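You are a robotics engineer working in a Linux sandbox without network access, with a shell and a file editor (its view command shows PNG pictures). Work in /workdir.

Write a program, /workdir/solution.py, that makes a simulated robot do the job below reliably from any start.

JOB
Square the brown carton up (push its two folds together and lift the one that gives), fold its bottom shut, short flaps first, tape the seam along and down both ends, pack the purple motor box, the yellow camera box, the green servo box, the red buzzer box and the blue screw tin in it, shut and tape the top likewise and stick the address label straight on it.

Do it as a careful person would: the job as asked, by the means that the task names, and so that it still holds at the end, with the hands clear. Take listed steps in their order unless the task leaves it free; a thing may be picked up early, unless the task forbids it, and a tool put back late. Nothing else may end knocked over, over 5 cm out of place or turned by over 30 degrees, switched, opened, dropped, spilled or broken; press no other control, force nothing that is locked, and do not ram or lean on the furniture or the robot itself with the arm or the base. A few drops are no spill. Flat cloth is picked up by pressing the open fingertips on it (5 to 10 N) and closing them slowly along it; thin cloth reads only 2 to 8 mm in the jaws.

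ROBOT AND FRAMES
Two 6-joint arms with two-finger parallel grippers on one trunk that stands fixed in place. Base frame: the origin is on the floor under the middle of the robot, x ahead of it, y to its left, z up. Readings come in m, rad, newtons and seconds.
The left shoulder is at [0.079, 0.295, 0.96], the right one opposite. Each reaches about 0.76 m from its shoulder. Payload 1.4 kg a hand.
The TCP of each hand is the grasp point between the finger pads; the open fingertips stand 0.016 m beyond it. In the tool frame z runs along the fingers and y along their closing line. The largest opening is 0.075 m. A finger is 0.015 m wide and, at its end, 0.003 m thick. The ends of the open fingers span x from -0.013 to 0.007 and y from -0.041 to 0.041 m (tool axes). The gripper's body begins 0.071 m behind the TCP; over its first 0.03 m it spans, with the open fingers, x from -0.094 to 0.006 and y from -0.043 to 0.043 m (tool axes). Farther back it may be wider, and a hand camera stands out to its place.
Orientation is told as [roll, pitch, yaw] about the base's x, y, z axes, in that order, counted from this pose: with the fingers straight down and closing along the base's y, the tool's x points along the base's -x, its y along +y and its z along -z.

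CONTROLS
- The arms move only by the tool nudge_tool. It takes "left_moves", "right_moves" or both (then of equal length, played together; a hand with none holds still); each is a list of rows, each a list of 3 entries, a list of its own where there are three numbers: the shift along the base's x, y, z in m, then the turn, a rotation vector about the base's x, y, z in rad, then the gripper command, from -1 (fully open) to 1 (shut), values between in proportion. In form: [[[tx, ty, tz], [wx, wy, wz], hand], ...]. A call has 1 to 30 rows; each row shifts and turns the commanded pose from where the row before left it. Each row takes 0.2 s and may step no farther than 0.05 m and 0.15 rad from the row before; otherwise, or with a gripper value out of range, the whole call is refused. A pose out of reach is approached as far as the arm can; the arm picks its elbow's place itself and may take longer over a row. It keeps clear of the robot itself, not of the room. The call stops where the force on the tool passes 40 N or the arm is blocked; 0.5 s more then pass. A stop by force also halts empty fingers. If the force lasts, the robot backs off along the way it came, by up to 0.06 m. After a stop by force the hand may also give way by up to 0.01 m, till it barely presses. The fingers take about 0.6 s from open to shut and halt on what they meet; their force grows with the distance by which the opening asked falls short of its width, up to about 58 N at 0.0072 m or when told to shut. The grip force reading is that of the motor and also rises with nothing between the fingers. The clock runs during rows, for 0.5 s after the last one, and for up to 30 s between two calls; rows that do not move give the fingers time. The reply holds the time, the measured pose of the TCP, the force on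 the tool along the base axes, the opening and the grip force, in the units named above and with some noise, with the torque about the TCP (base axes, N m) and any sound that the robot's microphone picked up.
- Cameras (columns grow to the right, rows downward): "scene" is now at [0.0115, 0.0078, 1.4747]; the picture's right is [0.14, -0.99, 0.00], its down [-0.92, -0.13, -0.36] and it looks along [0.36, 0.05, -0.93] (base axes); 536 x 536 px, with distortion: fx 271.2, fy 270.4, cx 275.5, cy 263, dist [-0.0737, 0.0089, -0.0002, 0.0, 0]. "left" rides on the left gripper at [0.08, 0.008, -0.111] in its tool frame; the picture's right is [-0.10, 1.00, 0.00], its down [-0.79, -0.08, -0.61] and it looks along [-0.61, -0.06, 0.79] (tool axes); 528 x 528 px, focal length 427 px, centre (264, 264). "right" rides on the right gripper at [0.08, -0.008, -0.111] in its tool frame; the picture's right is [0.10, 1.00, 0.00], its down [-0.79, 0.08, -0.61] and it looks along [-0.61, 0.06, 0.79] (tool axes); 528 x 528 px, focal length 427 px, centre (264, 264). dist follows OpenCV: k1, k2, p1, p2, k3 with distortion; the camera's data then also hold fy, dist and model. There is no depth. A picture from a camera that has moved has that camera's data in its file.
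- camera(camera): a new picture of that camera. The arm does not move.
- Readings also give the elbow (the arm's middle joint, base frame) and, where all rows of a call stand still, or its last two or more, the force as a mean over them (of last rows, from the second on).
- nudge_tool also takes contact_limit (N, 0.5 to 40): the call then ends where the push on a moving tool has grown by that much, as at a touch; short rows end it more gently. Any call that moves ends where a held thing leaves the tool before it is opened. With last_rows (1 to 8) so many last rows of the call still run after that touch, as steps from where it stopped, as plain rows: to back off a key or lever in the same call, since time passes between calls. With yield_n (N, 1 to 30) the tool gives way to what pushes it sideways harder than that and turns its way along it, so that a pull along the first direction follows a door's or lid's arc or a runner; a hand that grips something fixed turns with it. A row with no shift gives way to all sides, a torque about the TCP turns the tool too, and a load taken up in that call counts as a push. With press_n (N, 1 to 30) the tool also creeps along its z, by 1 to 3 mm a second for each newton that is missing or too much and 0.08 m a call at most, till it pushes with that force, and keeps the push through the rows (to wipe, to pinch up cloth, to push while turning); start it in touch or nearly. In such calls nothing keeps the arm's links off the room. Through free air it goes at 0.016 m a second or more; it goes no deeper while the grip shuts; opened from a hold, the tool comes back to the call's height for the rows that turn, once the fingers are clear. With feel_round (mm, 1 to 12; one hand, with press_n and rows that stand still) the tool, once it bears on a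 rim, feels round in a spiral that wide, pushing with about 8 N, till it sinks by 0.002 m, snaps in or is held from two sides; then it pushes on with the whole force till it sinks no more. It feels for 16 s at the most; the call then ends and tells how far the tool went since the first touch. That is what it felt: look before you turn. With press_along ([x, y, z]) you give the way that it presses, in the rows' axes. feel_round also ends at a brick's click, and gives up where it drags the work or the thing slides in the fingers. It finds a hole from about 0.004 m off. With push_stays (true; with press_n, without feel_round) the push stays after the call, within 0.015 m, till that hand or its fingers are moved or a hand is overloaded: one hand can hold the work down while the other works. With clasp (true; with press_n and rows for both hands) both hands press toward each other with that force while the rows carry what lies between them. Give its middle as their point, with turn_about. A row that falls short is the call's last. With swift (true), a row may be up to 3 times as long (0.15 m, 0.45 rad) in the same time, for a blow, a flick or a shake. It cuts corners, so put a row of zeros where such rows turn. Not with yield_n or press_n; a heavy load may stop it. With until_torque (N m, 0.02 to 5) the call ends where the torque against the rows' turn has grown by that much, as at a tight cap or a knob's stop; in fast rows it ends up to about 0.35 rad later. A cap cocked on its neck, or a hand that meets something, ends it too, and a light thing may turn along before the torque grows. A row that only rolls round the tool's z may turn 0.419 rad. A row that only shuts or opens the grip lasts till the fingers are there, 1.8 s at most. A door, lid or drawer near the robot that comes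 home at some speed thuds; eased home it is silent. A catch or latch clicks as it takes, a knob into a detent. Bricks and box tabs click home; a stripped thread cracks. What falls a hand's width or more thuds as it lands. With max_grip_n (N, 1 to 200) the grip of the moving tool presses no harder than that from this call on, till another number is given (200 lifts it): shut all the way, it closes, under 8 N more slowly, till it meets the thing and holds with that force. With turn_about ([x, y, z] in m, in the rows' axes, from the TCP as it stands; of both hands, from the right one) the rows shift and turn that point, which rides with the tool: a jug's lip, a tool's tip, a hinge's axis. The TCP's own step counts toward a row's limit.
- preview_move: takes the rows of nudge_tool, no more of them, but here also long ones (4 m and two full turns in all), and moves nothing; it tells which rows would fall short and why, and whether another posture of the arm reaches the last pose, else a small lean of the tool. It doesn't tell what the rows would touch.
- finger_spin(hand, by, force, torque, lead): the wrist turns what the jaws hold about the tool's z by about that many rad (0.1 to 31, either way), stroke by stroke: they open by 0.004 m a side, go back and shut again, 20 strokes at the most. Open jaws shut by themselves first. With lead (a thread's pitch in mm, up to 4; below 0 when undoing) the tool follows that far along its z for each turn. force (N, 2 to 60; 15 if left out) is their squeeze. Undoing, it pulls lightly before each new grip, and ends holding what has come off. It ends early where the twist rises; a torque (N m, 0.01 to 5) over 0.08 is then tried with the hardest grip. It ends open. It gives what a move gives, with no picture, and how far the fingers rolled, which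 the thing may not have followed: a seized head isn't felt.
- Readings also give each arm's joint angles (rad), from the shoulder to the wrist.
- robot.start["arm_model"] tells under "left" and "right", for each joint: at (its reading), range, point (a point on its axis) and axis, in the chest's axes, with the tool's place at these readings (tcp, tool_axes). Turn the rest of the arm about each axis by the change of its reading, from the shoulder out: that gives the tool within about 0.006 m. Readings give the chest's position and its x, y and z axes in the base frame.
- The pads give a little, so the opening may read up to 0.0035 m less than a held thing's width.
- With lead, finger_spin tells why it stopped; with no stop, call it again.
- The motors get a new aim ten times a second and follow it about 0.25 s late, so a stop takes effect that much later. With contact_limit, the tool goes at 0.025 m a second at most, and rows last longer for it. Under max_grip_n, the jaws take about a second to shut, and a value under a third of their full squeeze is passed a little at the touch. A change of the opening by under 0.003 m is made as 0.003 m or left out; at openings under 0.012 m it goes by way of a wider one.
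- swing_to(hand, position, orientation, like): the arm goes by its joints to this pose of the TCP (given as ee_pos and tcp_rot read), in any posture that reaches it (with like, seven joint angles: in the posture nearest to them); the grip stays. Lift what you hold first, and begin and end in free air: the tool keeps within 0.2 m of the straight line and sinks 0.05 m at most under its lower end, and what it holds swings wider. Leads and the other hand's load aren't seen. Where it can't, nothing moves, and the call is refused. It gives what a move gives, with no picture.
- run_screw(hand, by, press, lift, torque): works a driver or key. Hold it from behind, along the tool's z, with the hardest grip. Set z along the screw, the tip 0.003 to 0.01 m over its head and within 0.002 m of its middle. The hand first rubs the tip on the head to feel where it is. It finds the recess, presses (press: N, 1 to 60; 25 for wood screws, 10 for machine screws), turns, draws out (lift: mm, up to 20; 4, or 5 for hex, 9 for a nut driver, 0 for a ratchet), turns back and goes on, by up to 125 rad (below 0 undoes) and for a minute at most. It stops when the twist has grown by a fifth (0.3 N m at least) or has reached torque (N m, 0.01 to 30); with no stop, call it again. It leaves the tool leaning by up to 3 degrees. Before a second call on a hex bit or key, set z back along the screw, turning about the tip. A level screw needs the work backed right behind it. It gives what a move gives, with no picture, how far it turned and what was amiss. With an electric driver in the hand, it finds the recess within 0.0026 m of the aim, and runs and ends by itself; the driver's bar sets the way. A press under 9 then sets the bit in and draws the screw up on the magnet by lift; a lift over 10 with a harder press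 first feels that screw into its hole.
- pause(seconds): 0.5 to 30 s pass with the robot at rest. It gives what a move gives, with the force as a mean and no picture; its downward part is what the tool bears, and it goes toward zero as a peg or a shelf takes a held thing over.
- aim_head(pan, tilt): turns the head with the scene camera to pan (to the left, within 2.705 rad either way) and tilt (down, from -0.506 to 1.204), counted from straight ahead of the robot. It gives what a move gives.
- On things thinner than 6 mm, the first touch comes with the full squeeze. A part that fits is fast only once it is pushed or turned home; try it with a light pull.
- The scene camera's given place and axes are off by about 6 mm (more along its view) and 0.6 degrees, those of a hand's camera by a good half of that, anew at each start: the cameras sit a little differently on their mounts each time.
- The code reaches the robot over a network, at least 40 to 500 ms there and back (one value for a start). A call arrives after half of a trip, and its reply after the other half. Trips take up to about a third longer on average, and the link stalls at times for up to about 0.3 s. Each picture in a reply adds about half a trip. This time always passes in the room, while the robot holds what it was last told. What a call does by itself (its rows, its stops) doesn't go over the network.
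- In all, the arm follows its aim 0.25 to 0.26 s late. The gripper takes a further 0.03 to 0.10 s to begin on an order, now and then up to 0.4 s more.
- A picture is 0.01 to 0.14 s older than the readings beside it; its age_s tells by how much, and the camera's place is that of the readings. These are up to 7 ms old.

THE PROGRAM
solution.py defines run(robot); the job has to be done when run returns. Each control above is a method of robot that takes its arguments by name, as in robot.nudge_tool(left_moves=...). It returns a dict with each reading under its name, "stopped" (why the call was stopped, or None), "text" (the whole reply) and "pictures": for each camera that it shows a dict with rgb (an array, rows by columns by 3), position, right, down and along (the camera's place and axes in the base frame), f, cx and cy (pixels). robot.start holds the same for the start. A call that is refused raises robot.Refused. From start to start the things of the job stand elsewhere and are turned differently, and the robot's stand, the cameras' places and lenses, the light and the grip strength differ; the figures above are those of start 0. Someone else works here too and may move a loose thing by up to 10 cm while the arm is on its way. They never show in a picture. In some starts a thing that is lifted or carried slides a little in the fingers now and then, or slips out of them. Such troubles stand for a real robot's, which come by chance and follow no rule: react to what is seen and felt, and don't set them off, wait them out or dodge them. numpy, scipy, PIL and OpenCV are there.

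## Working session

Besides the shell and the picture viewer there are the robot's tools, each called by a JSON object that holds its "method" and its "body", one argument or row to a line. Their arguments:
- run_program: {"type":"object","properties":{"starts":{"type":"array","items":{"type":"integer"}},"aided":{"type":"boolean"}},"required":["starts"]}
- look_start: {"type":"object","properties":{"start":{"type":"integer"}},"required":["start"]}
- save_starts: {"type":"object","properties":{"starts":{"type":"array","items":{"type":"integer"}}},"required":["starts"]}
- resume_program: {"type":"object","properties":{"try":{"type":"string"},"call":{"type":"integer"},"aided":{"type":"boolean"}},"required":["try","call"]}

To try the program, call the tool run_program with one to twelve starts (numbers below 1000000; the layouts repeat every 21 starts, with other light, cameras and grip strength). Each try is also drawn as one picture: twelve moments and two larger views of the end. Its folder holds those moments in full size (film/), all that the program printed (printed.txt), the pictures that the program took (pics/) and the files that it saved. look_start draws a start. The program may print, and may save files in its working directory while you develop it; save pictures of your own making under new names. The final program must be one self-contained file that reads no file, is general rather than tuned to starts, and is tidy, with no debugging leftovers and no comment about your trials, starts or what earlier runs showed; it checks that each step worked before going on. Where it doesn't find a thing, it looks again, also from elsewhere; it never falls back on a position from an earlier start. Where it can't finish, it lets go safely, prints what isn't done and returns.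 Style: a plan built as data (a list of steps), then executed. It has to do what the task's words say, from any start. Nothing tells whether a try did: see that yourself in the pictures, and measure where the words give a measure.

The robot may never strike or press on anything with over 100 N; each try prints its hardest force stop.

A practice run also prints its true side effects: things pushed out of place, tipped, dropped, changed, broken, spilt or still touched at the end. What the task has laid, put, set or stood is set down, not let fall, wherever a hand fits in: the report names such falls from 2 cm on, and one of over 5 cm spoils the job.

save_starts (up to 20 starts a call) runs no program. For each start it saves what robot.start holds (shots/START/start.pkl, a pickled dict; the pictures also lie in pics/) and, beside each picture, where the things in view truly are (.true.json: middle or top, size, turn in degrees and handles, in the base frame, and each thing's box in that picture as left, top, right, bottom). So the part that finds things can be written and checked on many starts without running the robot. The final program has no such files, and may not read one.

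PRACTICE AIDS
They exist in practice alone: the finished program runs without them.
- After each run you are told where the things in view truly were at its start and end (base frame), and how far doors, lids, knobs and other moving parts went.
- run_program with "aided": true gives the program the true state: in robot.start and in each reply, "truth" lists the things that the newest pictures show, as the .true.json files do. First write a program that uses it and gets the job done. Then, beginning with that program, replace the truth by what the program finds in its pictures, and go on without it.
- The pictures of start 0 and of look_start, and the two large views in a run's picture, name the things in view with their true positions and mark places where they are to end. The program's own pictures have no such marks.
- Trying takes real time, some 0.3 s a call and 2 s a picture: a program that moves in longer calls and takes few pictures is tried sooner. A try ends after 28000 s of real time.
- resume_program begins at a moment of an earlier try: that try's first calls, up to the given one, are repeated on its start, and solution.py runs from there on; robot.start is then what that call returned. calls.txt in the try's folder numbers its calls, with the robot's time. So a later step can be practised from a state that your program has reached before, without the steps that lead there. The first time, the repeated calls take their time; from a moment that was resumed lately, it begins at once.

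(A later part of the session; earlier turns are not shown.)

{"method": "run_program", "body": {
  "starts": [25,21,33,40],
  "aided": true
}}

```text
start 25: the program ran to its end; ended at 758 s after 448 calls; force stops 5, the hardest at 50 N; side effects: pc buzzer on the floor; picture: runs/095_start25/film.png
truly, at the start (base frame, m): brown carton middle [0.453, 0.122, 0.742], turned -90.0 degrees; purple motor box middle [0.457, 0.342, 0.764], turned 11.0 degrees; brown carton inside top [0.414, 0.122, 0.818], turned -90.0 degrees; yellow camera box middle [0.638, -0.199, 0.758], turned -35.0 degrees; green servo box middle [0.503, -0.2, 0.757], turned -158.0 degrees; red buzzer box middle [0.374, 0.324, 0.753], turned 97.0 degrees; blue screw tin middle [0.631, -0.108, 0.756], turned -2.0 degrees; address label middle [0.608, 0.371, 0.815], turned -114.0 degrees; brown carton left bottom flap middle [0.373, 0.157, 0.748], turned to 0.0 degrees (shut 90.0, open 0.0); red tape gun middle [0.534, -0.318, 0.769], turned 3.0 degrees; brown carton front bottom flap middle [0.37, 0.122, 0.742], turned to 0.0 degrees (shut 90.0, open 0.0); brown carton left wall middle [0.453, 0.157, 0.748], turned to 2.0 degrees (shut 90.0, open 0.0); brown carton left top flap middle [0.533, 0.158, 0.748], turned to 0.0 degrees (shut 90.0, open 0.0); brown carton front top flap middle [0.537, 0.122, 0.742], turned to 0.0 degrees (shut 90.0, open 0.0); brown carton back bottom flap middle [0.37, -0.028, 0.751], turned to 0.0 degrees (shut 90.0, open 0.0); brown carton back wall middle [0.454, -0.028, 0.751], turned to 178.0 degrees (shut 90.0, open 0.0)
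truly, at the end (base frame, m): brown carton middle [0.486, 0.302, 0.797], turned -72.0 degrees; brown carton inside top [0.434, 0.277, 0.861], turned -72.0 degrees; yellow camera box middle [0.638, -0.199, 0.758], turned -35.0 degrees; green servo box middle [0.414, -0.243, 0.757], turned -82.0 degrees; blue screw tin middle [0.654, -0.122, 0.756], turned -2.0 degrees; address label middle [0.608, 0.371, 0.815], turned -114.0 degrees; brown carton left wall middle [0.474, 0.334, 0.807], turned to 2.0 degrees (shut 90.0, open 0.0); brown carton left bottom flap middle [0.4, 0.313, 0.788], turned to -0.0 degrees (shut 90.0, open 0.0); brown carton left top flap middle [0.549, 0.355, 0.826], turned to 0.0 degrees (shut 90.0, open 0.0); brown carton front bottom flap middle [0.408, 0.28, 0.777], turned to 0.4 degrees (shut 90.0, open 0.0); brown carton front top flap middle [0.564, 0.324, 0.817], turned to 0.4 degrees (shut 90.0, open 0.0); red tape gun middle [0.534, -0.318, 0.769], turned 3.0 degrees; label feeder middle [0.632, 0.36, 0.777], turned -114.0 degrees; brown carton back wall middle [0.529, 0.158, 0.788], turned to 178.0 degrees (shut 90.0, open 0.0); brown carton back bottom flap middle [0.451, 0.136, 0.767], turned to 1.1 degrees (shut 90.0, open 0.0); brown carton back top flap middle [0.608, 0.181, 0.808], turned to 0.0 degrees (shut 90.0, open 0.0)
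truly, parts that move: brown carton left bottom flap turns from 90 (shut) to 0 (open) degrees: 0 at the start, -0.4 to 0.5 on the way, -0 at the end; brown carton front bottom flap turns from 90 (shut) to 0 (open) degrees: 0 at the start, -0.1 to 0.4 on the way, 0.4 at the end; brown carton left wall turns from 90 (shut) to 0 (open) degrees: 2 at the start, 2 to 2 on the way, 2 at the end; brown carton left top flap turns from 90 (shut) to 0 (open) degrees: 0 at the start, 0 to 0 on the way, 0 at the end; brown carton front top flap turns from 90 (shut) to 0 (open) degrees: 0 at the start, 0 to 0.4 on the way, 0.4 at the end; brown carton back bottom flap turns from 90 (shut) to 0 (open) degrees: 0 at the start, 0 to 1.9 on the way, 1.1 at the end; brown carton back wall turns from 90 (shut) to 0 (open) degrees: 178 at the start, 178 to 178 on the way, 178 at the end; brown carton back top flap turns from 90 (shut) to 0 (open) degrees: 0 at the start, 0 to 0 on the way, 0 at the end
W178 LW2 BB1
   T 389 the brown carton is not where it was ['lift_fold:1580', 'approach_carton:1386', 'confirm:1374']
square the carton up: the brown carton is not where it was
   see 393 mine 0.507,0.303,104 sk-1 fl[0 0 0 0] | true [0.486, 0.302] 108 BW178 LW2 BB1
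   T 396 the brown carton is not where it was ['lift_fold:1580', 'approach_carton:1386', 'confirm:1374']
square the carton up: the brown carton is not where it was
   see 400 mine 0.507,0.303,104 sk-1 fl[0 0 0 0] | true [0.486, 0.302] 108 BW178 LW2 BB1
   T 403 the brown carton is not where it was ['lift_fold:1580', 'approach_carton:1386', 'confirm:1374']
square the carton up: the brown carton is not where it was
   see 407 mine 0.507,0.303,104 sk-1 fl[0 0 0 0] | true [0.486, 0.302] 108 BW178 LW2 BB1
   T 410 the brown carton is not where it was ['lift_fold:1580', 'approach_carton:1386', 'confirm:1374']
square the carton up: the brown carton is not where it was
   see 414 mine 0.507,0.303,104 sk-1 fl[0 0 0 0] | true [0.486, 0.302] 108 BW178 LW2 BB1
   T 417 the brown carton is not where it was ['lift_fold:1580', 'approach_carton:1386', 'confirm:1374']
square the carton up: the brown carton is not where it was
   see 421 mine 0.507,0.303,104 sk-1 fl[0 0 0 0] | true [0.486, 0.302] 108 BW178 LW2 BB1
   T 424 the brown carton is not where it was ['lift_fold:1580', 'approach_carton:1386', 'confirm:1374']
square the carton up: the brown carton is not where it was
   see 428 mine 0.507,0.303,104 sk-1 fl[0 0 0 0] | true [0.486, 0.302] 108 BW178 LW2 BB1
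   T 431 the brown carton is not where it was ['lift_fold:1580', 'approach_carton:1386', 'confirm:1374']
square the carton up: the brown carton is not where it was
   see 435 mine 0.508,0.303,104 sk-1 fl[0 0 0 0] | true [0.486, 0.302] 108 BW178 LW2 BB1
   T 438 the brown carton is not where it was ['lift_fold:1580', 'approach_carton:1386', 'confirm:1374']
square the carton up: the brown carton is not where it was
   see 442 mine 0.507,0.303,104 sk-1 fl[0 0 0 0] | true [0.486, 0.302] 108 BW178 LW2 BB1
   T 445 the brown carton is not where it was ['lift_fold:1580', 'approach_carton:1386', 'confirm:1374']
square the carton up: the brown carton is not where it was
[1] c448 758s cpu47 square the carton up: mine 0.507,0.303,104 sk-1 fl[0 0 0 0] | true [0.486, 0.302] 108 BW178 LW2 BB1
FAILED a move was stopped in row 2 (right hand): the force on the tool passed its limit at 50 N (the readings are from after the stop); the commanded pose is now the measured one

start 21: the program ran to its end; ended at 574 s after 269 calls; force stops 2, the hardest at 46 N; side effects: none; picture: runs/095_start21/film.png
truly, at the start (base frame, m): brown carton middle [0.474, 0.125, 0.742], turned -84.0 degrees; purple motor box middle [0.327, 0.268, 0.764], turned 173.0 degrees; brown carton inside top [0.435, 0.121, 0.818], turned -84.0 degrees; yellow camera box middle [0.305, -0.027, 0.758], turned -64.0 degrees; green servo box middle [0.518, -0.181, 0.757], turned -82.0 degrees; red buzzer box middle [0.36, 0.368, 0.753], turned 116.0 degrees; blue screw tin middle [0.39, -0.179, 0.756], turned 145.0 degrees; address label middle [0.439, 0.341, 0.815], turned -95.0 degrees; label feeder middle [0.465, 0.338, 0.777], turned -95.0 degrees; brown carton back bottom flap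 middle [0.406, -0.033, 0.751], turned to 0.0 degrees (shut 90.0, open 0.0); brown carton left bottom flap middle [0.391, 0.151, 0.748], turned to 0.0 degrees (shut 90.0, open 0.0); brown carton right bottom flap middle [0.413, -0.068, 0.744], turned to -0.0 degrees (shut 90.0, open 0.0); brown carton left wall middle [0.47, 0.159, 0.748], turned to 2.0 degrees (shut 90.0, open 0.0); brown carton front bottom flap middle [0.391, 0.116, 0.742], turned to 0.0 degrees (shut 90.0, open 0.0); brown carton back wall middle [0.489, -0.025, 0.751], turned to 178.0 degrees (shut 90.0, open 0.0); brown carton left top flap middle [0.55, 0.168, 0.748], turned to 0.0 degrees (shut 90.0, open 0.0)
truly, at the end (base frame, m): brown carton middle [0.485, 0.068, 0.742], turned -89.0 degrees; purple motor box middle [0.327, 0.268, 0.764], turned 173.0 degrees; brown carton inside top [0.446, 0.067, 0.818], turned -89.0 degrees; yellow camera box middle [0.295, -0.155, 0.758], turned -59.0 degrees; green servo box middle [0.621, -0.231, 0.757], turned -83.0 degrees; red buzzer box middle [0.36, 0.368, 0.753], turned 116.0 degrees; blue screw tin middle [0.35, -0.246, 0.756], turned 145.0 degrees; address label middle [0.439, 0.341, 0.815], turned -95.0 degrees; label feeder middle [0.465, 0.338, 0.777], turned -95.0 degrees; brown carton left bottom flap middle [0.403, 0.165, 0.818], turned to -0.1 degrees (shut 90.0, open 0.0); red tape gun middle [0.499, -0.316, 0.769], turned -1.0 degrees; brown carton left wall middle [0.483, 0.167, 0.818], turned to 79.6 degrees (shut 90.0, open 0.0); brown carton left top flap middle [0.563, 0.168, 0.818], turned to 0.8 degrees (shut 90.0, open 0.0); brown carton back bottom flap middle [0.402, 0.039, 0.892], turned to 1.6 degrees (shut 90.0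, open 0.0); brown carton back wall middle [0.486, 0.041, 0.893], turned to 100.4 degrees (shut 90.0, open 0.0); brown carton right bottom flap middle [0.409, -0.059, 0.817], turned to 0.1 degrees (shut 90.0, open 0.0)
truly, parts that move: brown carton back bottom flap turns from 90 (shut) to 0 (open) degrees: 0 at the start, 0 to 11.9 on the way, 1.6 at the end; brown carton left bottom flap turns from 90 (shut) to 0 (open) degrees: 0 at the start, -0.6 to 0 on the way, -0.1 at the end; brown carton right bottom flap turns from 90 (shut) to 0 (open) degrees: -0 at the start, -0 to 0.1 on the way, 0.1 at the end; brown carton left wall turns from 90 (shut) to 0 (open) degrees: 2 at the start, 2 to 133.8 on the way, 79.6 at the end; brown carton front bottom flap turns from 90 (shut) to 0 (open) degrees: 0 at the start, 0 to 2.5 on the way, 1.3 at the end; brown carton back wall turns from 90 (shut) to 0 (open) degrees: 178 at the start, 46.2 to 178 on the way, 100.4 at the end; brown carton left top flap turns from 90 (shut) to 0 (open) degrees: 0 at the start, 0 to 0.8 on the way, 0.8 at the end; brown carton front top flap turns from 90 (shut) to 0 (open) degrees: 0 at the start, 0 to 0.1 on the way, 0.1 at the end
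op); the commanded pose is now the measured one
   see 67 mine 0.484,0.130,96 sk2 fl[0 0 0 0] | true [0.481, 0.128] 96 LW2
   ! 80 ['square_up:1696', 'lift_fold:1587'] stopped in row 4 (right hand): the force on the tool passed its limit  
   T 80 a move was stopped in row 4 (right hand): the force on the tool passed ['square_up:1696', 'lift_fold:1587', 'go:514']
square the carton up: a move was stopped in row 4 (right hand): the force on the tool passed its limit at 46 N (the readings are from after the stop); the commanded pose is now the measured one
   see 86 mine 0.498,0.125,94 sk2 fl[0 0 0 0] | true [0.494, 0.123] 94 LW2 LB-1
   T 86 no room because of the green servo box ['square_up:1695', 'plan_opening:1546']
   see 102 mine 0.498,0.125,94 sk1 fl[0 0 0 0] | true [0.494, 0.123] 94 LW2 LB-1
   see 131 mine 0.502,0.137,95 sk49 fl[0 0 0 0] | true [0.5, 0.135] 95 LW48
   see 141 mine 0.503,0.130,93 sk48 fl[0 0 0 0] | true [0.501, 0.128] 93 LT1 LW47
   T 141 no room because of the blue screw tin and the green servo box ['square_up:1700', 'push_carton:1681', 'need_room:1259']
   see 173 mine 0.503,0.130,93 sk48 fl[0 0 0 0] | true [0.501, 0.128] 93 LT1 LW47
   see 189 mine 0.509,0.051,92 sk45 fl[0 0 0 0] | true [0.507, 0.049] 92 RW45 LW45
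   see 215 mine 0.510,0.053,92 sk91 fl[0 0 0 0] | true [0.507, 0.05] 92 LT1 BW89 LW91
[1] c215 450s cpu19 square the carton up: mine 0.510,0.053,92 sk91 fl[0 0 0 0] | true [0.507, 0.05] 92 LT1 BW89 LW91
   T 215 no room because of the yellow camera box ['stand_up:1753', 'tip_over:1730', 'need_room:1259']
   ! 223 ['set_aside:2138', 'pick:2064'] stopped in row 3 (right hand): the held thing left the tool; the comma 
   T 223 a move was stopped in row 3 (right hand): the held thing left the tool ['set_aside:2138', 'pick:2064', 'go:514']
   T 223 the yellow camera box slipped out of the fingers ['set_aside:2138', 'pick:2063', 'carrying:2077']
stand it bottom up: the yellow camera box slipped out of the fingers
   T 249 the fingers missed the flap ['stand_up:1753', 'tip_over:1740']
stand it bottom up: the fingers missed the flap
   T 258 the fingers missed the flap ['stand_up:1753', 'tip_over:1740']
stand it bottom up: the fingers missed the flap
   T 267 the fingers missed the flap ['stand_up:1753', 'tip_over:1740']
stand it bottom up: the fingers missed the flap
[2] c269 574s cpu10 stand it bottom up: mine 0.495,0.055,95 sk91 fl[0 0 0 0] | true [0.492, 0.064] 95 LT1 BW94 RW86 LW86 BB2 FB1
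FAILED the fingers missed the flap

start 33: the program ran to its end; ended at 461 s after 236 calls; force stops 0; side effects: none; picture: runs/095_start33/film.png
truly, at the start (base frame, m): purple motor box middle [0.356, 0.278, 0.764], turned -124.0 degrees; brown carton inside top [0.487, 0.09, 0.818], turned -106.0 degrees; yellow camera box middle [0.52, -0.235, 0.758], turned 94.0 degrees; green servo box middle [0.432, -0.234, 0.757], turned -44.0 degrees; red buzzer box middle [0.446, 0.289, 0.753], turned 76.0 degrees; blue screw tin middle [0.642, -0.186, 0.756], turned -22.0 degrees; address label middle [0.551, 0.281, 0.815], turned -85.0 degrees; brown carton left bottom flap middle [0.457, 0.135, 0.748], turned to 0.0 degrees (shut 90.0, open 0.0); brown carton front bottom flap middle [0.444, 0.102, 0.742], turned to 0.0 degrees (shut 90.0, open 0.0); brown carton left wall middle [0.534, 0.113, 0.748], turned to 2.0 degrees (shut 90.0, open 0.0); label feeder middle [0.577, 0.283, 0.777], turned -85.0 degrees; brown carton back bottom flap middle [0.404, -0.043, 0.751], turned to 0.0 degrees (shut 90.0, open 0.0); red tape gun middle [0.525, -0.348, 0.769], turned 3.0 degrees; brown carton left top flap middle [0.611, 0.092, 0.748], turned to 0.0 degrees (shut 90.0, open 0.0); brown carton back wall middle [0.485, -0.065, 0.751], turned to 178.0 degrees (shut 90.0, open 0.0); brown carton front top flap middle [0.606, 0.057, 0.742], turned to 0.0 degrees (shut 90.0, open 0.0)
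truly, at the end (base frame, m): brown carton middle [0.511, -0.007, 0.742], turned -90.0 degrees; purple motor box middle [0.372, 0.344, 0.764], turned -83.0 degrees; brown carton inside top [0.471, -0.007, 0.818], turned -90.0 degrees; yellow camera box middle [0.657, -0.303, 0.758], turned 89.0 degrees; green servo box middle [0.347, -0.289, 0.757], turned -87.0 degrees; red buzzer box middle [0.446, 0.289, 0.753], turned 76.0 degrees; blue screw tin middle [0.433, -0.288, 0.756], turned -22.0 degrees; address label middle [0.551, 0.281, 0.815], turned -85.0 degrees; red tape gun middle [0.525, -0.348, 0.769], turned 3.0 degrees; brown carton right bottom flap middle [0.43, -0.179, 0.786], turned to -0.0 degrees (shut 90.0, open 0.0); brown carton back bottom flap middle [0.427, -0.128, 0.834], turned to 0.0 degrees (shut 90.0, open 0.0); label feeder middle [0.577, 0.283, 0.777], turned -85.0 degrees; brown carton right wall middle [0.51, -0.179, 0.786], turned to 36.0 degrees (shut 90.0, open 0.0); brown carton back wall middle [0.51, -0.129, 0.834], turned to 144.0 degrees (shut 90.0, open 0.0); brown carton right top flap middle [0.59, -0.18, 0.786], turned to -0.1 degrees (shut 90.0, open 0.0); brown carton back top flap middle [0.594, -0.129, 0.833], turned to 1.5 degrees (shut 90.0, open 0.0)
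truly, parts that move: brown carton left bottom flap turns from 90 (shut) to 0 (open) degrees: 0 at the start, 0 to 1.1 on the way, 1.1 at the end; brown carton front bottom flap turns from 90 (shut) to 0 (open) degrees: 0 at the start, -0.1 to 0.6 on the way, 0 at the end; brown carton left wall turns from 90 (shut) to 0 (open) degrees: 2 at the start, 2 to 92 on the way, 36 at the end; brown carton back bottom flap turns from 90 (shut) to 0 (open) degrees: 0 at the start, 0 to 0 on the way, 0 at the end; brown carton left top flap turns from 90 (shut) to 0 (open) degrees: 0 at the start, 0 to 0 on the way, 0 at the end; brown carton back wall turns from 90 (shut) to 0 (open) degrees: 178 at the start, 88 to 178 on the way, 144 at the end; brown carton front top flap turns from 90 (shut) to 0 (open) degrees: 0 at the start, 0 to 0 on the way, 0 at the end; brown carton right wall turns from 90 (shut) to 0 (open) degrees: 2 at the start, 2 to 92 on the way, 36 at the end
0] | true [0.525, 0.079] 74 BW178 RW2
   see 45 mine 0.522,0.077,75 sk2 fl[0 0 0 0] | true [0.525, 0.079] 74 
   T 45 no room because of the green servo box ['square_up:1695', 'plan_opening:1546']
   see 61 mine 0.522,0.077,75 sk2 fl[0 0 0 0] | true [0.525, 0.079] 74 
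   see 105 mine 0.526,0.088,76 sk39 fl[0 0 0 0] | true [0.529, 0.091] 76 LW39
   T 105 no room because of the blue screw tin ['square_up:1700', 'push_carton:1681', 'need_room:1259']
   T 108 the blue screw tin is not where it was ['set_aside:2138', 'pick:2052', 'confirm:1374']
square the carton up: the blue screw tin is not where it was
   see 127 mine 0.516,0.103,80 sk26 fl[0 0 0 0] | true [0.519, 0.105] 80 LW26
   see 151 mine 0.517,0.102,80 sk41 fl[0 0 0 0] | true [0.519, 0.104] 80 LW41
   T 151 no room because of the purple motor box ['square_up:1700', 'push_carton:1683']
   see 167 mine 0.517,0.102,80 sk41 fl[0 0 0 0] | true [0.519, 0.104] 80 LW41
   see 180 mine 0.501,0.057,96 sk36 fl[0 0 0 0] | true [0.504, 0.059] 96 LW36 LB1
   T 180 no room because of the yellow camera box and the green servo box ['square_up:1700', 'push_carton:1681', 'need_room:1259']
   see 212 mine 0.501,0.057,96 sk36 fl[0 0 0 0] | true [0.504, 0.059] 96 RW36 LW36 LB1
   see 226 mine 0.509,0.000,89 sk36 fl[0 0 0 0] | true [0.511, 0.002] 89 BT2 BW144 RW36
   see 236 mine 0.509,-0.010,90 sk36 fl[0 0 0 0] | true [0.511, -0.007] 90 BT2 BW144 RW36
   T 236 the carton cannot be pushed to a better place ['square_up:1700', 'push_carton:1668']
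square the carton up: the carton cannot be pushed to a better place
   see 236 mine 0.509,-0.010,90 sk36 fl[0 0 0 0] | true [0.511, -0.007] 90 BT2 BW144 RW36
   T 236 the carton cannot be pushed to a better place ['square_up:1700', 'push_carton:1668']
square the carton up: the carton cannot be pushed to a better place
   see 236 mine 0.509,-0.010,90 sk36 fl[0 0 0 0] | true [0.511, -0.007] 90 BT2 BW144 RW36
   T 236 the carton cannot be pushed to a better place ['square_up:1700', 'push_carton:1668']
square the carton up: the carton cannot be pushed to a better place
   see 236 mine 0.509,-0.010,90 sk36 fl[0 0 0 0] | true [0.511, -0.007] 90 BT2 BW144 RW36
   T 236 the carton cannot be pushed to a better place ['square_up:1700', 'push_carton:1668']
square the carton up: the carton cannot be pushed to a better place
[1] c236 461s cpu32 square the carton up: mine 0.509,-0.010,90 sk36 fl[0 0 0 0] | true [0.511, -0.007] 90 BT2 BW144 RW36
FAILED the carton cannot be pushed to a better place

start 40: the program ran to its end; ended at 1543 s after 796 calls; force stops 0; side effects: none; picture: runs/095_start40/film.png
truly, at the start (base frame, m): brown carton middle [0.389, 0.019, 0.742], turned -81.0 degrees; purple motor box middle [0.317, 0.35, 0.764], turned -88.0 degrees; brown carton inside top [0.349, 0.013, 0.818], turned -81.0 degrees; yellow camera box middle [0.477, -0.281, 0.758], turned -85.0 degrees; green servo box middle [0.308, -0.28, 0.757], turned -6.0 degrees; red buzzer box middle [0.316, 0.216, 0.753], turned -114.0 degrees; blue screw tin middle [0.567, -0.262, 0.756], turned 94.0 degrees; address label middle [0.474, 0.231, 0.815], turned -87.0 degrees; brown carton back bottom flap middle [0.328, -0.142, 0.751], turned to 0.0 degrees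 (shut 90.0, open 0.0); brown carton left bottom flap middle [0.304, 0.041, 0.748], turned to 0.0 degrees (shut 90.0, open 0.0); brown carton back wall middle [0.411, -0.13, 0.751], turned to 178.0 degrees (shut 90.0, open 0.0); brown carton left wall middle [0.383, 0.053, 0.748], turned to 2.0 degrees (shut 90.0, open 0.0); brown carton front bottom flap middle [0.306, 0.006, 0.742], turned to 0.0 degrees (shut 90.0, open 0.0); brown carton left top flap middle [0.462, 0.065, 0.748], turned to 0.0 degrees (shut 90.0, open 0.0); brown carton back top flap middle [0.494, -0.117, 0.751], turned to 0.0 degrees (shut 90.0, open 0.0); brown carton front top flap middle [0.471, 0.031, 0.742], turned to 0.0 degrees (shut 90.0, open 0.0)
truly, at the end (base frame, m): brown carton middle [0.494, -0.122, 0.787], turned 147.0 degrees; address label middle [0.555, -0.028, 0.835], turned -122.0 degrees; red tape gun middle [0.439, -0.405, 0.769], turned -4.0 degrees; label feeder middle [0.5, 0.232, 0.777], turned -87.0 degrees; brown carton front top flap middle [0.514, -0.089, 0.833], turned to 90.1 degrees (shut 90.0, open 0.0)
truly, parts that move: brown carton back bottom flap turns from 90 (shut) to 0 (open) degrees: 0 at the start, -10.8 to 90.4 on the way, 90 at the end; brown carton left bottom flap turns from 90 (shut) to 0 (open) degrees: 0 at the start, -0.4 to 172 on the way, 89.7 at the end; brown carton back wall turns from 90 (shut) to 0 (open) degrees: 178 at the start, 45.3 to 178 on the way, 90.3 at the end; brown carton left wall turns from 90 (shut) to 0 (open) degrees: 2 at the start, 2 to 134.7 on the way, 89.7 at the end; brown carton front bottom flap turns from 90 (shut) to 0 (open) degrees: 0 at the start, -1.5 to 90.4 on the way, 90 at the end; brown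 carton left top flap turns from 90 (shut) to 0 (open) degrees: 0 at the start, -62.9 to 136.7 on the way, 89.9 at the end; brown carton back top flap turns from 90 (shut) to 0 (open) degrees: 0 at the start, 0 to 90.3 on the way, 90.2 at the end; brown carton front top flap turns from 90 (shut) to 0 (open) degrees: 0 at the start, -1.6 to 90.3 on the way, 90.1 at the end
] | true 0.404,-0.024,0.787,-89 up1.00 LT83 RT83 FT-1 RW87 LW87
   see 581 mine 0.406,-0.019,90 sk87 fl[-1 82 -1 80] | true 0.404,-0.024,0.787,-89 up1.00 LT83 RT83 FT-1 RW87 LW87
   see 592 mine 0.451,0.006,157 sk87 fl[ 0 82  0 80] | true 0.449,0.002,0.788,-22 up1.00 FT-1 RT83
[18] c592 1166s cpu2 turn the carton for ta: mine 0.451,0.006,157 sk87 fl[ 0 82  0 80] | true 0.449,0.002,0.788,-22 up1.00 FT-1 RT83
   see 592 mine 0.451,0.005,157 sk87 fl[ 0 81  0 80] | true 0.449,0.002,0.788,-22 up1.00 FT-1 RT83
   see 610 mine 0.452,0.006,157 sk89 fl[43 80 44 83] | true 0.450,0.001,0.788,-23 up1.00 FT46 BT46 RT87
[19] c610 1194s cpu2 fold the top's long fl: mine 0.452,0.006,157 sk89 fl[43 80 44 83] | true 0.450,0.001,0.788,-23 up1.00 FT46 BT46 RT87
   see 610 mine 0.452,0.006,157 sk89 fl[43 79 45 84] | true 0.450,0.001,0.788,-23 up1.00 FT46 BT46 RT87
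   T 613 the tape gun is not where it was ['tape_seam:2543', 'take_gun:2303', 'confirm:1374']
tape the top: the tape gun is not where it was
   see 616 mine 0.452,0.006,157 sk89 fl[43 79 45 85] | true 0.450,0.001,0.788,-23 up1.00 FT46 BT46 RT87
   T 619 the tape gun is not where it was ['tape_seam:2543', 'take_gun:2303', 'confirm:1374']
tape the top: the tape gun is not where it was
   see 622 mine 0.452,0.006,157 sk89 fl[43 79 46 85] | true 0.450,0.001,0.788,-23 up1.00 FT46 BT46 RT87
   T 625 the tape gun is not where it was ['tape_seam:2543', 'take_gun:2303', 'confirm:1374']
tape the top: the tape gun is not where it was
   see 628 mine 0.452,0.006,157 sk89 fl[44 78 45 85] | true 0.450,0.001,0.788,-23 up1.00 FT46 BT46 RT87
   T 631 the tape gun is not where it was ['tape_seam:2543', 'take_gun:2303', 'confirm:1374']
tape the top: the tape gun is not where it was
   see 634 mine 0.452,0.006,157 sk89 fl[44 77 45 85] | true 0.450,0.001,0.788,-23 up1.00 FT46 BT46 RT87
   ! 701 ['tape_seam:2544', 'run_tape:2530']  ['snap']
   see 717 mine 0.444,0.012,157 sk89 fl[84 76 86 80] | true 0.442,0.008,0.788,-23 up1.00 RT90 BT90 RW90
[20] c717 1402s cpu16 tape the top: mine 0.444,0.012,157 sk89 fl[90 90 90 90] | true 0.442,0.008,0.788,-23 up1.00 RT90 BT90 RW90
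[21] c774 1508s cpu3 stick the label on: mine 0.444,0.012,157 sk89 fl[90 90 90 90] | true 0.441,0.009,0.787,-23 up1.00 RT90 BT90 BW90 RW90
[22] c796 1542s cpu2 put the tape gun back: mine 0.538,-0.053,148 sk89 fl[90 90 90 90] | true [0.494, -0.122] 327 FT90
[23] c796 1542s cpu0 take the hands clear: mine 0.538,-0.053,148 sk89 fl[90 90 90 90] | true [0.494, -0.122] 327 FT90
```

```bash
cd /workdir; head -c 5000 runs/095_start25/printed.txt | cut -c1-190; sed -n 42,135p runs/095_start25/log.txt | cut -c1-150
```

```text
[0] c42 101s cpu16 find the things and ca: mine 0.456,0.120,90 sk2 fl[0 0 0 0] | true [0.453, 0.122] 90 BW178 RW2
   see 43 mine 0.455,0.121,90 sk3 fl[0 0 0 0] | true [0.453, 0.122] 90 LW2
   T 43 no room because of the blue screw tin ['square_up:1698', 'slide_flat_carton:1626', 'need_room:1259']
   see 59 mine 0.455,0.121,90 sk2 fl[0 0 0 0] | true [0.453, 0.122] 90 LW2
   see 74 mine 0.490,0.118,91 sk2 fl[0 0 0 0] | true [0.487, 0.12] 91 LW2
   ! 87 ['square_up:1696', 'lift_fold:1587'] stopped in row 3 (right hand): the force on the tool passed its limit  
   T 87 a move was stopped in row 3 (right hand): the force on the tool passed ['square_up:1696', 'lift_fold:1587', 'go:514']
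square the carton up: a move was stopped in row 3 (right hand): the force on the tool passed its limit at 42 N (the readings are from after the stop); the commanded pose is now the measured 
   see 93 mine 0.499,0.116,89 sk2 fl[0 0 0 0] | true [0.495, 0.118] 89 LW2
   ! 122 ['square_up:1696', 'lift_fold:1587'] stopped in row 4 (right hand): the force on the tool passed its limit  
   T 122 a move was stopped in row 4 (right hand): the force on the tool passed ['square_up:1696', 'lift_fold:1587', 'go:514']
   ! 123 ['square_up:1696', 'lift_fold:1597'] stopped in row 4 (right hand): the force on the tool passed its limit  
square the carton up: a move was stopped in row 4 (right hand): the force on the tool passed its limit at 47 N (the readings are from after the stop); the commanded pose is now the measured 
   see 128 mine 0.512,0.113,85 sk2 fl[0 0 0 0] | true [0.509, 0.115] 85 LW2
   ! 157 ['square_up:1696', 'lift_fold:1587'] stopped in row 2 (right hand): the force on the tool passed its limit  
   T 157 a move was stopped in row 2 (right hand): the force on the tool passed ['square_up:1696', 'lift_fold:1587', 'go:514']
   ! 158 ['square_up:1696', 'lift_fold:1597'] stopped in row 3 (right hand): the force on the tool passed its limit  
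square the carton up: a move was stopped in row 2 (right hand): the force on the tool passed its limit at 50 N (the readings are from after the stop); the commanded pose is now the measured 
   see 163 mine 0.524,0.107,84 sk2 fl[0 0 0 0] | true [0.521, 0.109] 83 
   T 163 no room because of the green servo box ['square_up:1695', 'plan_opening:1546']
   see 179 mine 0.525,0.107,84 sk1 fl[0 0 0 0] | true [0.521, 0.109] 83 
   see 216 mine 0.524,0.112,85 sk1 fl[0 0 0 0] | true [0.521, 0.113] 85 
   see 253 mine 0.524,0.118,86 sk1 fl[0 0 0 0] | true [0.52, 0.119] 86 
   see 290 mine 0.524,0.124,87 sk1 fl[0 0 0 0] | true [0.521, 0.126] 86 LW2
   see 327 mine 0.523,0.132,87 sk1 fl[0 0 0 0] | true [0.519, 0.134] 87 LW2
   ! 369 ['square_up:1696', 'lift_fold:1597']  ['thud']
   see 372 mine 0.507,0.303,104 sk-1 fl[0 0 0 0] | true [0.486, 0.302] 108 BW178 LW2 BB1
   T 375 the brown carton is not where it was ['lift_fold:1580', 'approach_carton:1386', 'confirm:1374']
square the carton up: the brown carton is not where it was
   see 379 mine 0.507,0.303,104 sk-1 fl[0 0 0 0] | true [0.486, 0.302] 108 BW178 LW2 BB1
   T 382 the brown carton is not where it was ['lift_fold:1580', 'approach_carton:1386', 'confirm:1374']
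square the carton up: the brown carton is not where it was
   see 386 mine 0.508,0.302,104 sk-1 fl[0 0 0 0] | true [0.486, 0.302] 108 BW178 LW2 BB1
   T 389 the brown carton is not where it was ['lift_fold:1580', 'approach_carton:1386', 'confirm:1374']
square the carton up: the brown carton is not where it was
   see 393 mine 0.507,0.303,104 sk-1 fl[0 0 0 0] | true [0.486, 0.302] 108 BW178 LW2 BB1
   T 396 the brown carton is not where it was ['lift_fold:1580', 'approach_carton:1386', 'confirm:1374']
square the carton up: the brown carton is not where it was
   see 400 mine 0.507,0.303,104 sk-1 fl[0 0 0 0] | true [0.486, 0.302] 108 BW178 LW2 BB1
   T 403 the brown carton is not where it was ['lift_fold:1580', 'approach_carton:1386', 'confirm:1374']
square the carton up: the brown carton is not where it was
   see 407 mine 0.507,0.303,104 sk-1 fl[0 0 0 0] | true [0.486, 0.302] 108 BW178 LW2 BB1
   T 410 the brown carton is not where it was ['lift_fold:1580', 'approach_carton:1386', 'confirm:1374']
square the carton up: the brown carton is not where it was
   see 414 mine 0.507,0.303,104 sk-1 fl[0 0 0 0] | true [0.486, 0.302] 108 BW178 LW2 BB1
   T 417 the brown carton is not where it was ['lift_fold:1580', 'approach_carton:1386', 'confirm:1374']
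square the carton up: the brown carton is not where it was
   see 421 mine 0.507,0.303,104 sk-1 fl[0 0 0 0] | true [0.486, 0.302] 108 BW178 LW2 BB1
   T 424 the brown carton is not where it was ['lift_fold:1580', 'approach_carton:1386', 'confirm:1374']
square the carton up: the brown carton is not where it was
   see 428 mine 0.507,0.303,104 sk-1 fl[0 0 0 0] | true [0.486, 0.302] 108 BW178 LW2 BB1
   T 431 the brown carton is not where it was ['lift_fold:1580', 'approach_carton:1386', 'confirm:1374']
square the carton up: the brown carton is not 
42 101 26 park:1294/travel:1272 rF[ 3 -2  3] o74.9 341.7,-418.0,298.8  
43 0 scene square_up:1691/look:1343   
44 117 17 pick:2051/travel:1272 rF[-10  -2   1] o62.9 641.4,-100.7,69.1  
45 0 right pick:2052/confirm:1367   
46 0 scene pick:2052/confirm:1367   
47 119 3 pick:2053/follow:541 rF[-1  0  1] o62.9 639.0,-107.6,39.4  
48 120 3 pick:2053/follow:541 rF[-3  0  2] o62.9 642.5,-106.6,9.2  
49 121 1 pick:2053/follow:541 rF[-1  0  2] o62.9 643.6,-106.8,8.4  
50 124 4 set_aside:2138/pick:2055 rF[-2  0  2] o42.6 646.8,-106.0,10.0  
51 125 4 set_aside:2138/pick:2064 rF[ 5  1 -2] o42.6 640.9,-105.3,63.9  
52 126 3 set_down:2084/travel:1272 rF[-10  -3  -1] o42.6 664.8,-120.1,70.0  
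53 127 1 set_aside:2139/set_down:2087 rF[-11  -4  -1] o42.6 664.3,-120.1,69.8  
54 128 3 set_aside:2139/set_down:2087 rF[-3 -1  1] o42.6 661.8,-120.7,28.0  
55 130 2 set_aside:2139/set_down:2087 rF[-11  -1   3] o42.6 665.6,-118.8,9.8  
56 131 4 set_aside:2139/set_down:2089 rF[2 1 2] o54.6 667.9,-118.1,9.9  
57 132 3 set_aside:2139/set_down:2091 rF[ 2  0 -2] o54.6 671.9,-117.7,66.0  
58 137 18 park:1294/travel:1272 rF[2 0 1] o54.6 340.7,-422.1,295.4  
59 0 scene square_up:1691/look:1343   
60 141 16 slide_flat_carton:1628/travel:1272 lF[-7  4  1] o74.9 459.8,52.9,46.5  
61 0 scene slide_flat_carton:1629/confirm:1367   
62 143 3 slide_flat_carton:1630/follow:541 lF[-1 -1  2] o74.9 459.6,54.2,17.3  
63 144 1 slide_flat_carton:1630/follow:541 lF[-6  4  5] o74.9 461.7,54.5,9.2  
64 145 1 slide_flat_carton:1632/press:545 lF[ 1  1 15] o74.9 462.2,55.0,8.1  
65 146 1 slide_flat_carton:1632/press:545 lF[-9  3 11] o74.9 462.9,55.7,8.3  
66 146 1 slide_flat_carton:1632/press:545 lF[-8  3 11] o74.9 470.9,54.6,8.3  
67 147 1 slide_flat_carton:1632/press:545 lF[-9  2 11] o74.9 478.7,54.1,7.8  
68 148 1 slide_flat_carton:1632/press:545 lF[-9  3 11] o74.9 485.8,52.9,7.9  
69 149 1 slide_flat_carton:1632/press:545 lF[-9  1 10] o74.9 493.1,53.4,8.1  
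70 150 1 slide_flat_carton:1632/press:545 lF[-9  2  8] o74.9 498.7,53.0,8.0  
71 150 1 slide_flat_carton:1632/press:545 lF[ 3 -4 13] o74.9 498.7,53.2,7.9  
72 152 6 square_up:1698/slide_flat_carton:1634 lF[ 4 -2 -1] o74.9 498.3,56.6,43.9  
73 156 17 park:1294/travel:1272 lF[4 1 1] o74.9 336.9,420.1,292.3  
74 0 scene square_up:1691/look:1343   
75 163 21 approach_carton:1385/travel_both:1283 lF[0 0 2] o0.0 353.3,102.4,29.9 rF[ 1 -1  2] o0.0 465.9,-161.5,43.6  
76 0 scene approach_carton:1386/confirm:1367   
77 0 left approach_carton:1386/confirm:1367   
78 165 3 lift_fold:1582/hold_flap_down:1558 lF[-2  1  2] o0.0 354.5,102.3,7.0  
79 166 1 lift_fold:1582/hold_flap_down:1558 lF[-2  1  3] o0.0 357.4,99.4,6.1  
80 167 1 lift_fold:1582/hold_flap_down:1558 lF[-2  2  3] o0.0 361.9,99.5,6.6  
81 168 1 lift_fold:1582/hold_flap_down:1558 lF[-2  1  3] o0.0 364.1,100.9,5.9  
82 168 1 lift_fold:1582/hold_flap_down:1558 lF[-2  1  3] o0.0 368.6,99.2,6.5  
83 170 5 lift_fold:1582/hold_flap_down:1560 lF[-4  0  4] o0.0 375.1,101.2,2.2  
84 173 10 lift_fold:1582/hold_flap_down:1561 lF[ 2 -1  3] o0.0 372.6,99.7,0.8  
85 174 4 lift_fold:1584/follow:541 rF[ 0 -1  3] o0.0 464.1,-160.7,15.8  
86 175 2 lift_fold:1584/follow:541 rF[-4 -5 11] o0.0 462.6,-155.7,2.1  
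87 177 3 square_up:1696/lift_fold:1587 rF[ 0 -3  8] o4.4 462.3,-149.3,3.7 stopped in row 3 (right hand): the force on the tool passed  
88 178 4 square_up:1696/lift_fold:1597 rF[ 4  0 -1] o0.0 448.5,-163.7,47.8  
89 180 6 square_up:1696/lift_fold:1598 lF[ 3 -1 -3] o0.0 367.3,88.3,52.5  
90 182 4 let_go_safely:2693 lF[ 1  1 -4] o0.0 368.4,89.6,91.6  
91 183 4 let_go_safely:2693 rF[ 1  1 -3] o0.0 445.1,-164.4,85.6  
92 187 19 park:1292/travel_both:1283 lF[ 1  1 -3] o0.0 353.1,419.3,306.9 rF[-1  1 -3] o0.0 342.1,-420.8,290.9  
93 0 scene square_up:1691/look:1343   
94 194 20 approach_carton:1385/travel_both:1283 lF[-1  1  3] o0.0 377.4,98.2,39.6 rF[-4  0  2] o0.0 463.8,-161.9,39.9  
95 0 scene approach_carton:1386/confirm:1367   
96 0 left approach_carton:1386/confirm:1367   
97 196 3 lift_fold:1582/hold_flap_down:1558 lF[-2  2  4] o0.0 377.2,97.9,15.5  
98 196 2 lift_fold:1582/hold_flap_down:1558 lF[0 0 3] o0.0 369.3,97.8,10.3  
99 197 1 lift_fold:1582/hold_flap_down:1558 lF[-1 -1  3] o0.0 370.8,102.1,9.1  
100 198 1 lift_fold:1582/hold_flap_down:1558 lF[-1  2  4] o0.0 374.0,103.2,7.8  
101 199 1 lift_fold:1582/hold_flap_down:1558 lF[-2  1  3] o0.0 379.1,100.0,9.7  
102 201 5 lift_fold:1582/hold_flap_down:1560 lF[-3  1  7] o0.0 389.7,100.0,7.3  
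103 203 11 lift_fold:1582/hold_flap_down:1561 lF[ 2 -1  1] o0.0 379.5,102.0,-1.9  
104 205 4 lift_fold:1582/hold_flap_down:1556 lF[ 2 -1 -3] o0.0 376.7,99.8,6.0  
105 206 2 lift_fold:1582/hold_flap_down:1558 lF[ 3 -1 -4] o0.0 364.9,101.9,3.5  
106 207 1 lift_fold:1582/hold_flap_down:1558 lF[ 2 -1 -5] o0.0 368.0,98.3,10.5  
107 208 1 lift_fold:1582/hold_flap_down:1558 lF[-1  1 -1] o0.0 370.7,102.9,10.2  
108 208 1 lift_fold:1582/hold_flap_down:1558 lF[-3  1  3] o0.0 374.2,103.3,10.2  
109 209 1 lift_fold:1582/hold_flap_down:1558 lF[-2  2  3] o0.0 377.9,101.3,9.6  
110 211 6 lift_fold:1582/hold_flap_down:1560 lF[-2  0  3] o0.0 382.6,103.2,1.6  
111 214 11 lift_fold:1582/hold_flap_down:1561 lF[ 1 -2  5] o0.0 378.2,102.2,-2.3  
112 215 4 lift_fold:1582/hold_flap_down:1556 lF[ 2  0 -4] o0.0 374.8,101.2,5.7  
113 216 2 lift_fold:1582/hold_flap_down:1558 lF[ 2 -1 -4] o0.0 363.7,102.3,6.2  
114 217 1 lift_fold:1582/hold_flap_down:1558 lF[ 1  1 -3] o0.0 367.7,100.2,11.4  
115 218 1 lift_fold:1582/hold_flap_down:1558 lF[-2  1  0] o0.0 371.0,101.3,12.2  
116 219 1 lift_fold:1582/hold_flap_down:1558 lF[-2  1  3] o0.0 374.7,104.6,10.6  
117 219 1 lift_fold:1582/hold_flap_down:1558 lF[-2  2  2] o0.0 379.1,100.3,12.2  
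118 221 6 lift_fold:1582/hold_flap_down:1560 lF[-2  2  4] o0.0 382.0,103.2,0.5  
119 224 11 lift_fold:1582/hold_flap_down:1561 lF[ 2 -1  0] o0.0 378.1,101.6,-1.9  
120 226 4 lift_fold:1584/follow:541 rF[0 0 2] o0.0 462.4,-163.3,12.1  
121 226 2 lift_fold:1584/follow:541 rF[-9 -8 17] o0.0 461.1,-159.6,2.5  
122 228 4 square_up:1696/lift_fold:1587 rF[ 0 -4  8] o0.0 461.0,-159.6,2.6 stopped in row 4 (right hand): the force on the tool passed  
123 229 5 square_up:1696/lift_fold:1597 rF[-4 -1  2] o0.0 462.5,-151.3,5.1 stopped in row 4 (right hand): the force on the tool passed  
124 231 7 square_up:1696/lift_fold:1598 lF[ 3 -2 -3] o0.0 389.5,85.8,66.6  
125 233 4 let_go_safely:2693 lF[ 0  0 -4] o0.0 390.0,85.5,103.7  
126 234 4 let_go_safely:2693 rF[ 0  0 -4] o0.0 461.1,-153.1,41.7  
127 239 19 park:1292/travel_both:1283 lF[ 0 -1 -2] o0.0 366.5,413.0,318.9 rF[-1  1 -3] o0.0 339.4,-421.1,289.3  
128 0 scene square_up:1691/look:1343   
129 245 20 approach_carton:1385/travel_both:1283 lF[0 0 2] o0.0 403.9,99.8,50.3 rF[0 0 2] o0.0 455.0,-167.2,41.4  
130 0 scene approach_carton:1386/confirm:1367   
131 0 left approach_carton:1386/confirm:1367   
132 247 3 lift_fold:1582/hold_flap_down:1558 lF[-1  0  3] o0.0 403.2,98.1,28.6  
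133 248 4 lift_fold:1582/hold_flap_down:1558 lF[1 0 3] o0.0 384.9,102.4,12.5  
134 249 1 lift_fold:1582/hold_flap_down:1558 lF[ 0 -1  3] o0.0 385.3,105.9,10.6  
135 250 1 lift_fold:1582/hold_flap_down:1558 lF[-2  0  4] o0.0 388.0,107.5,8.2  
```

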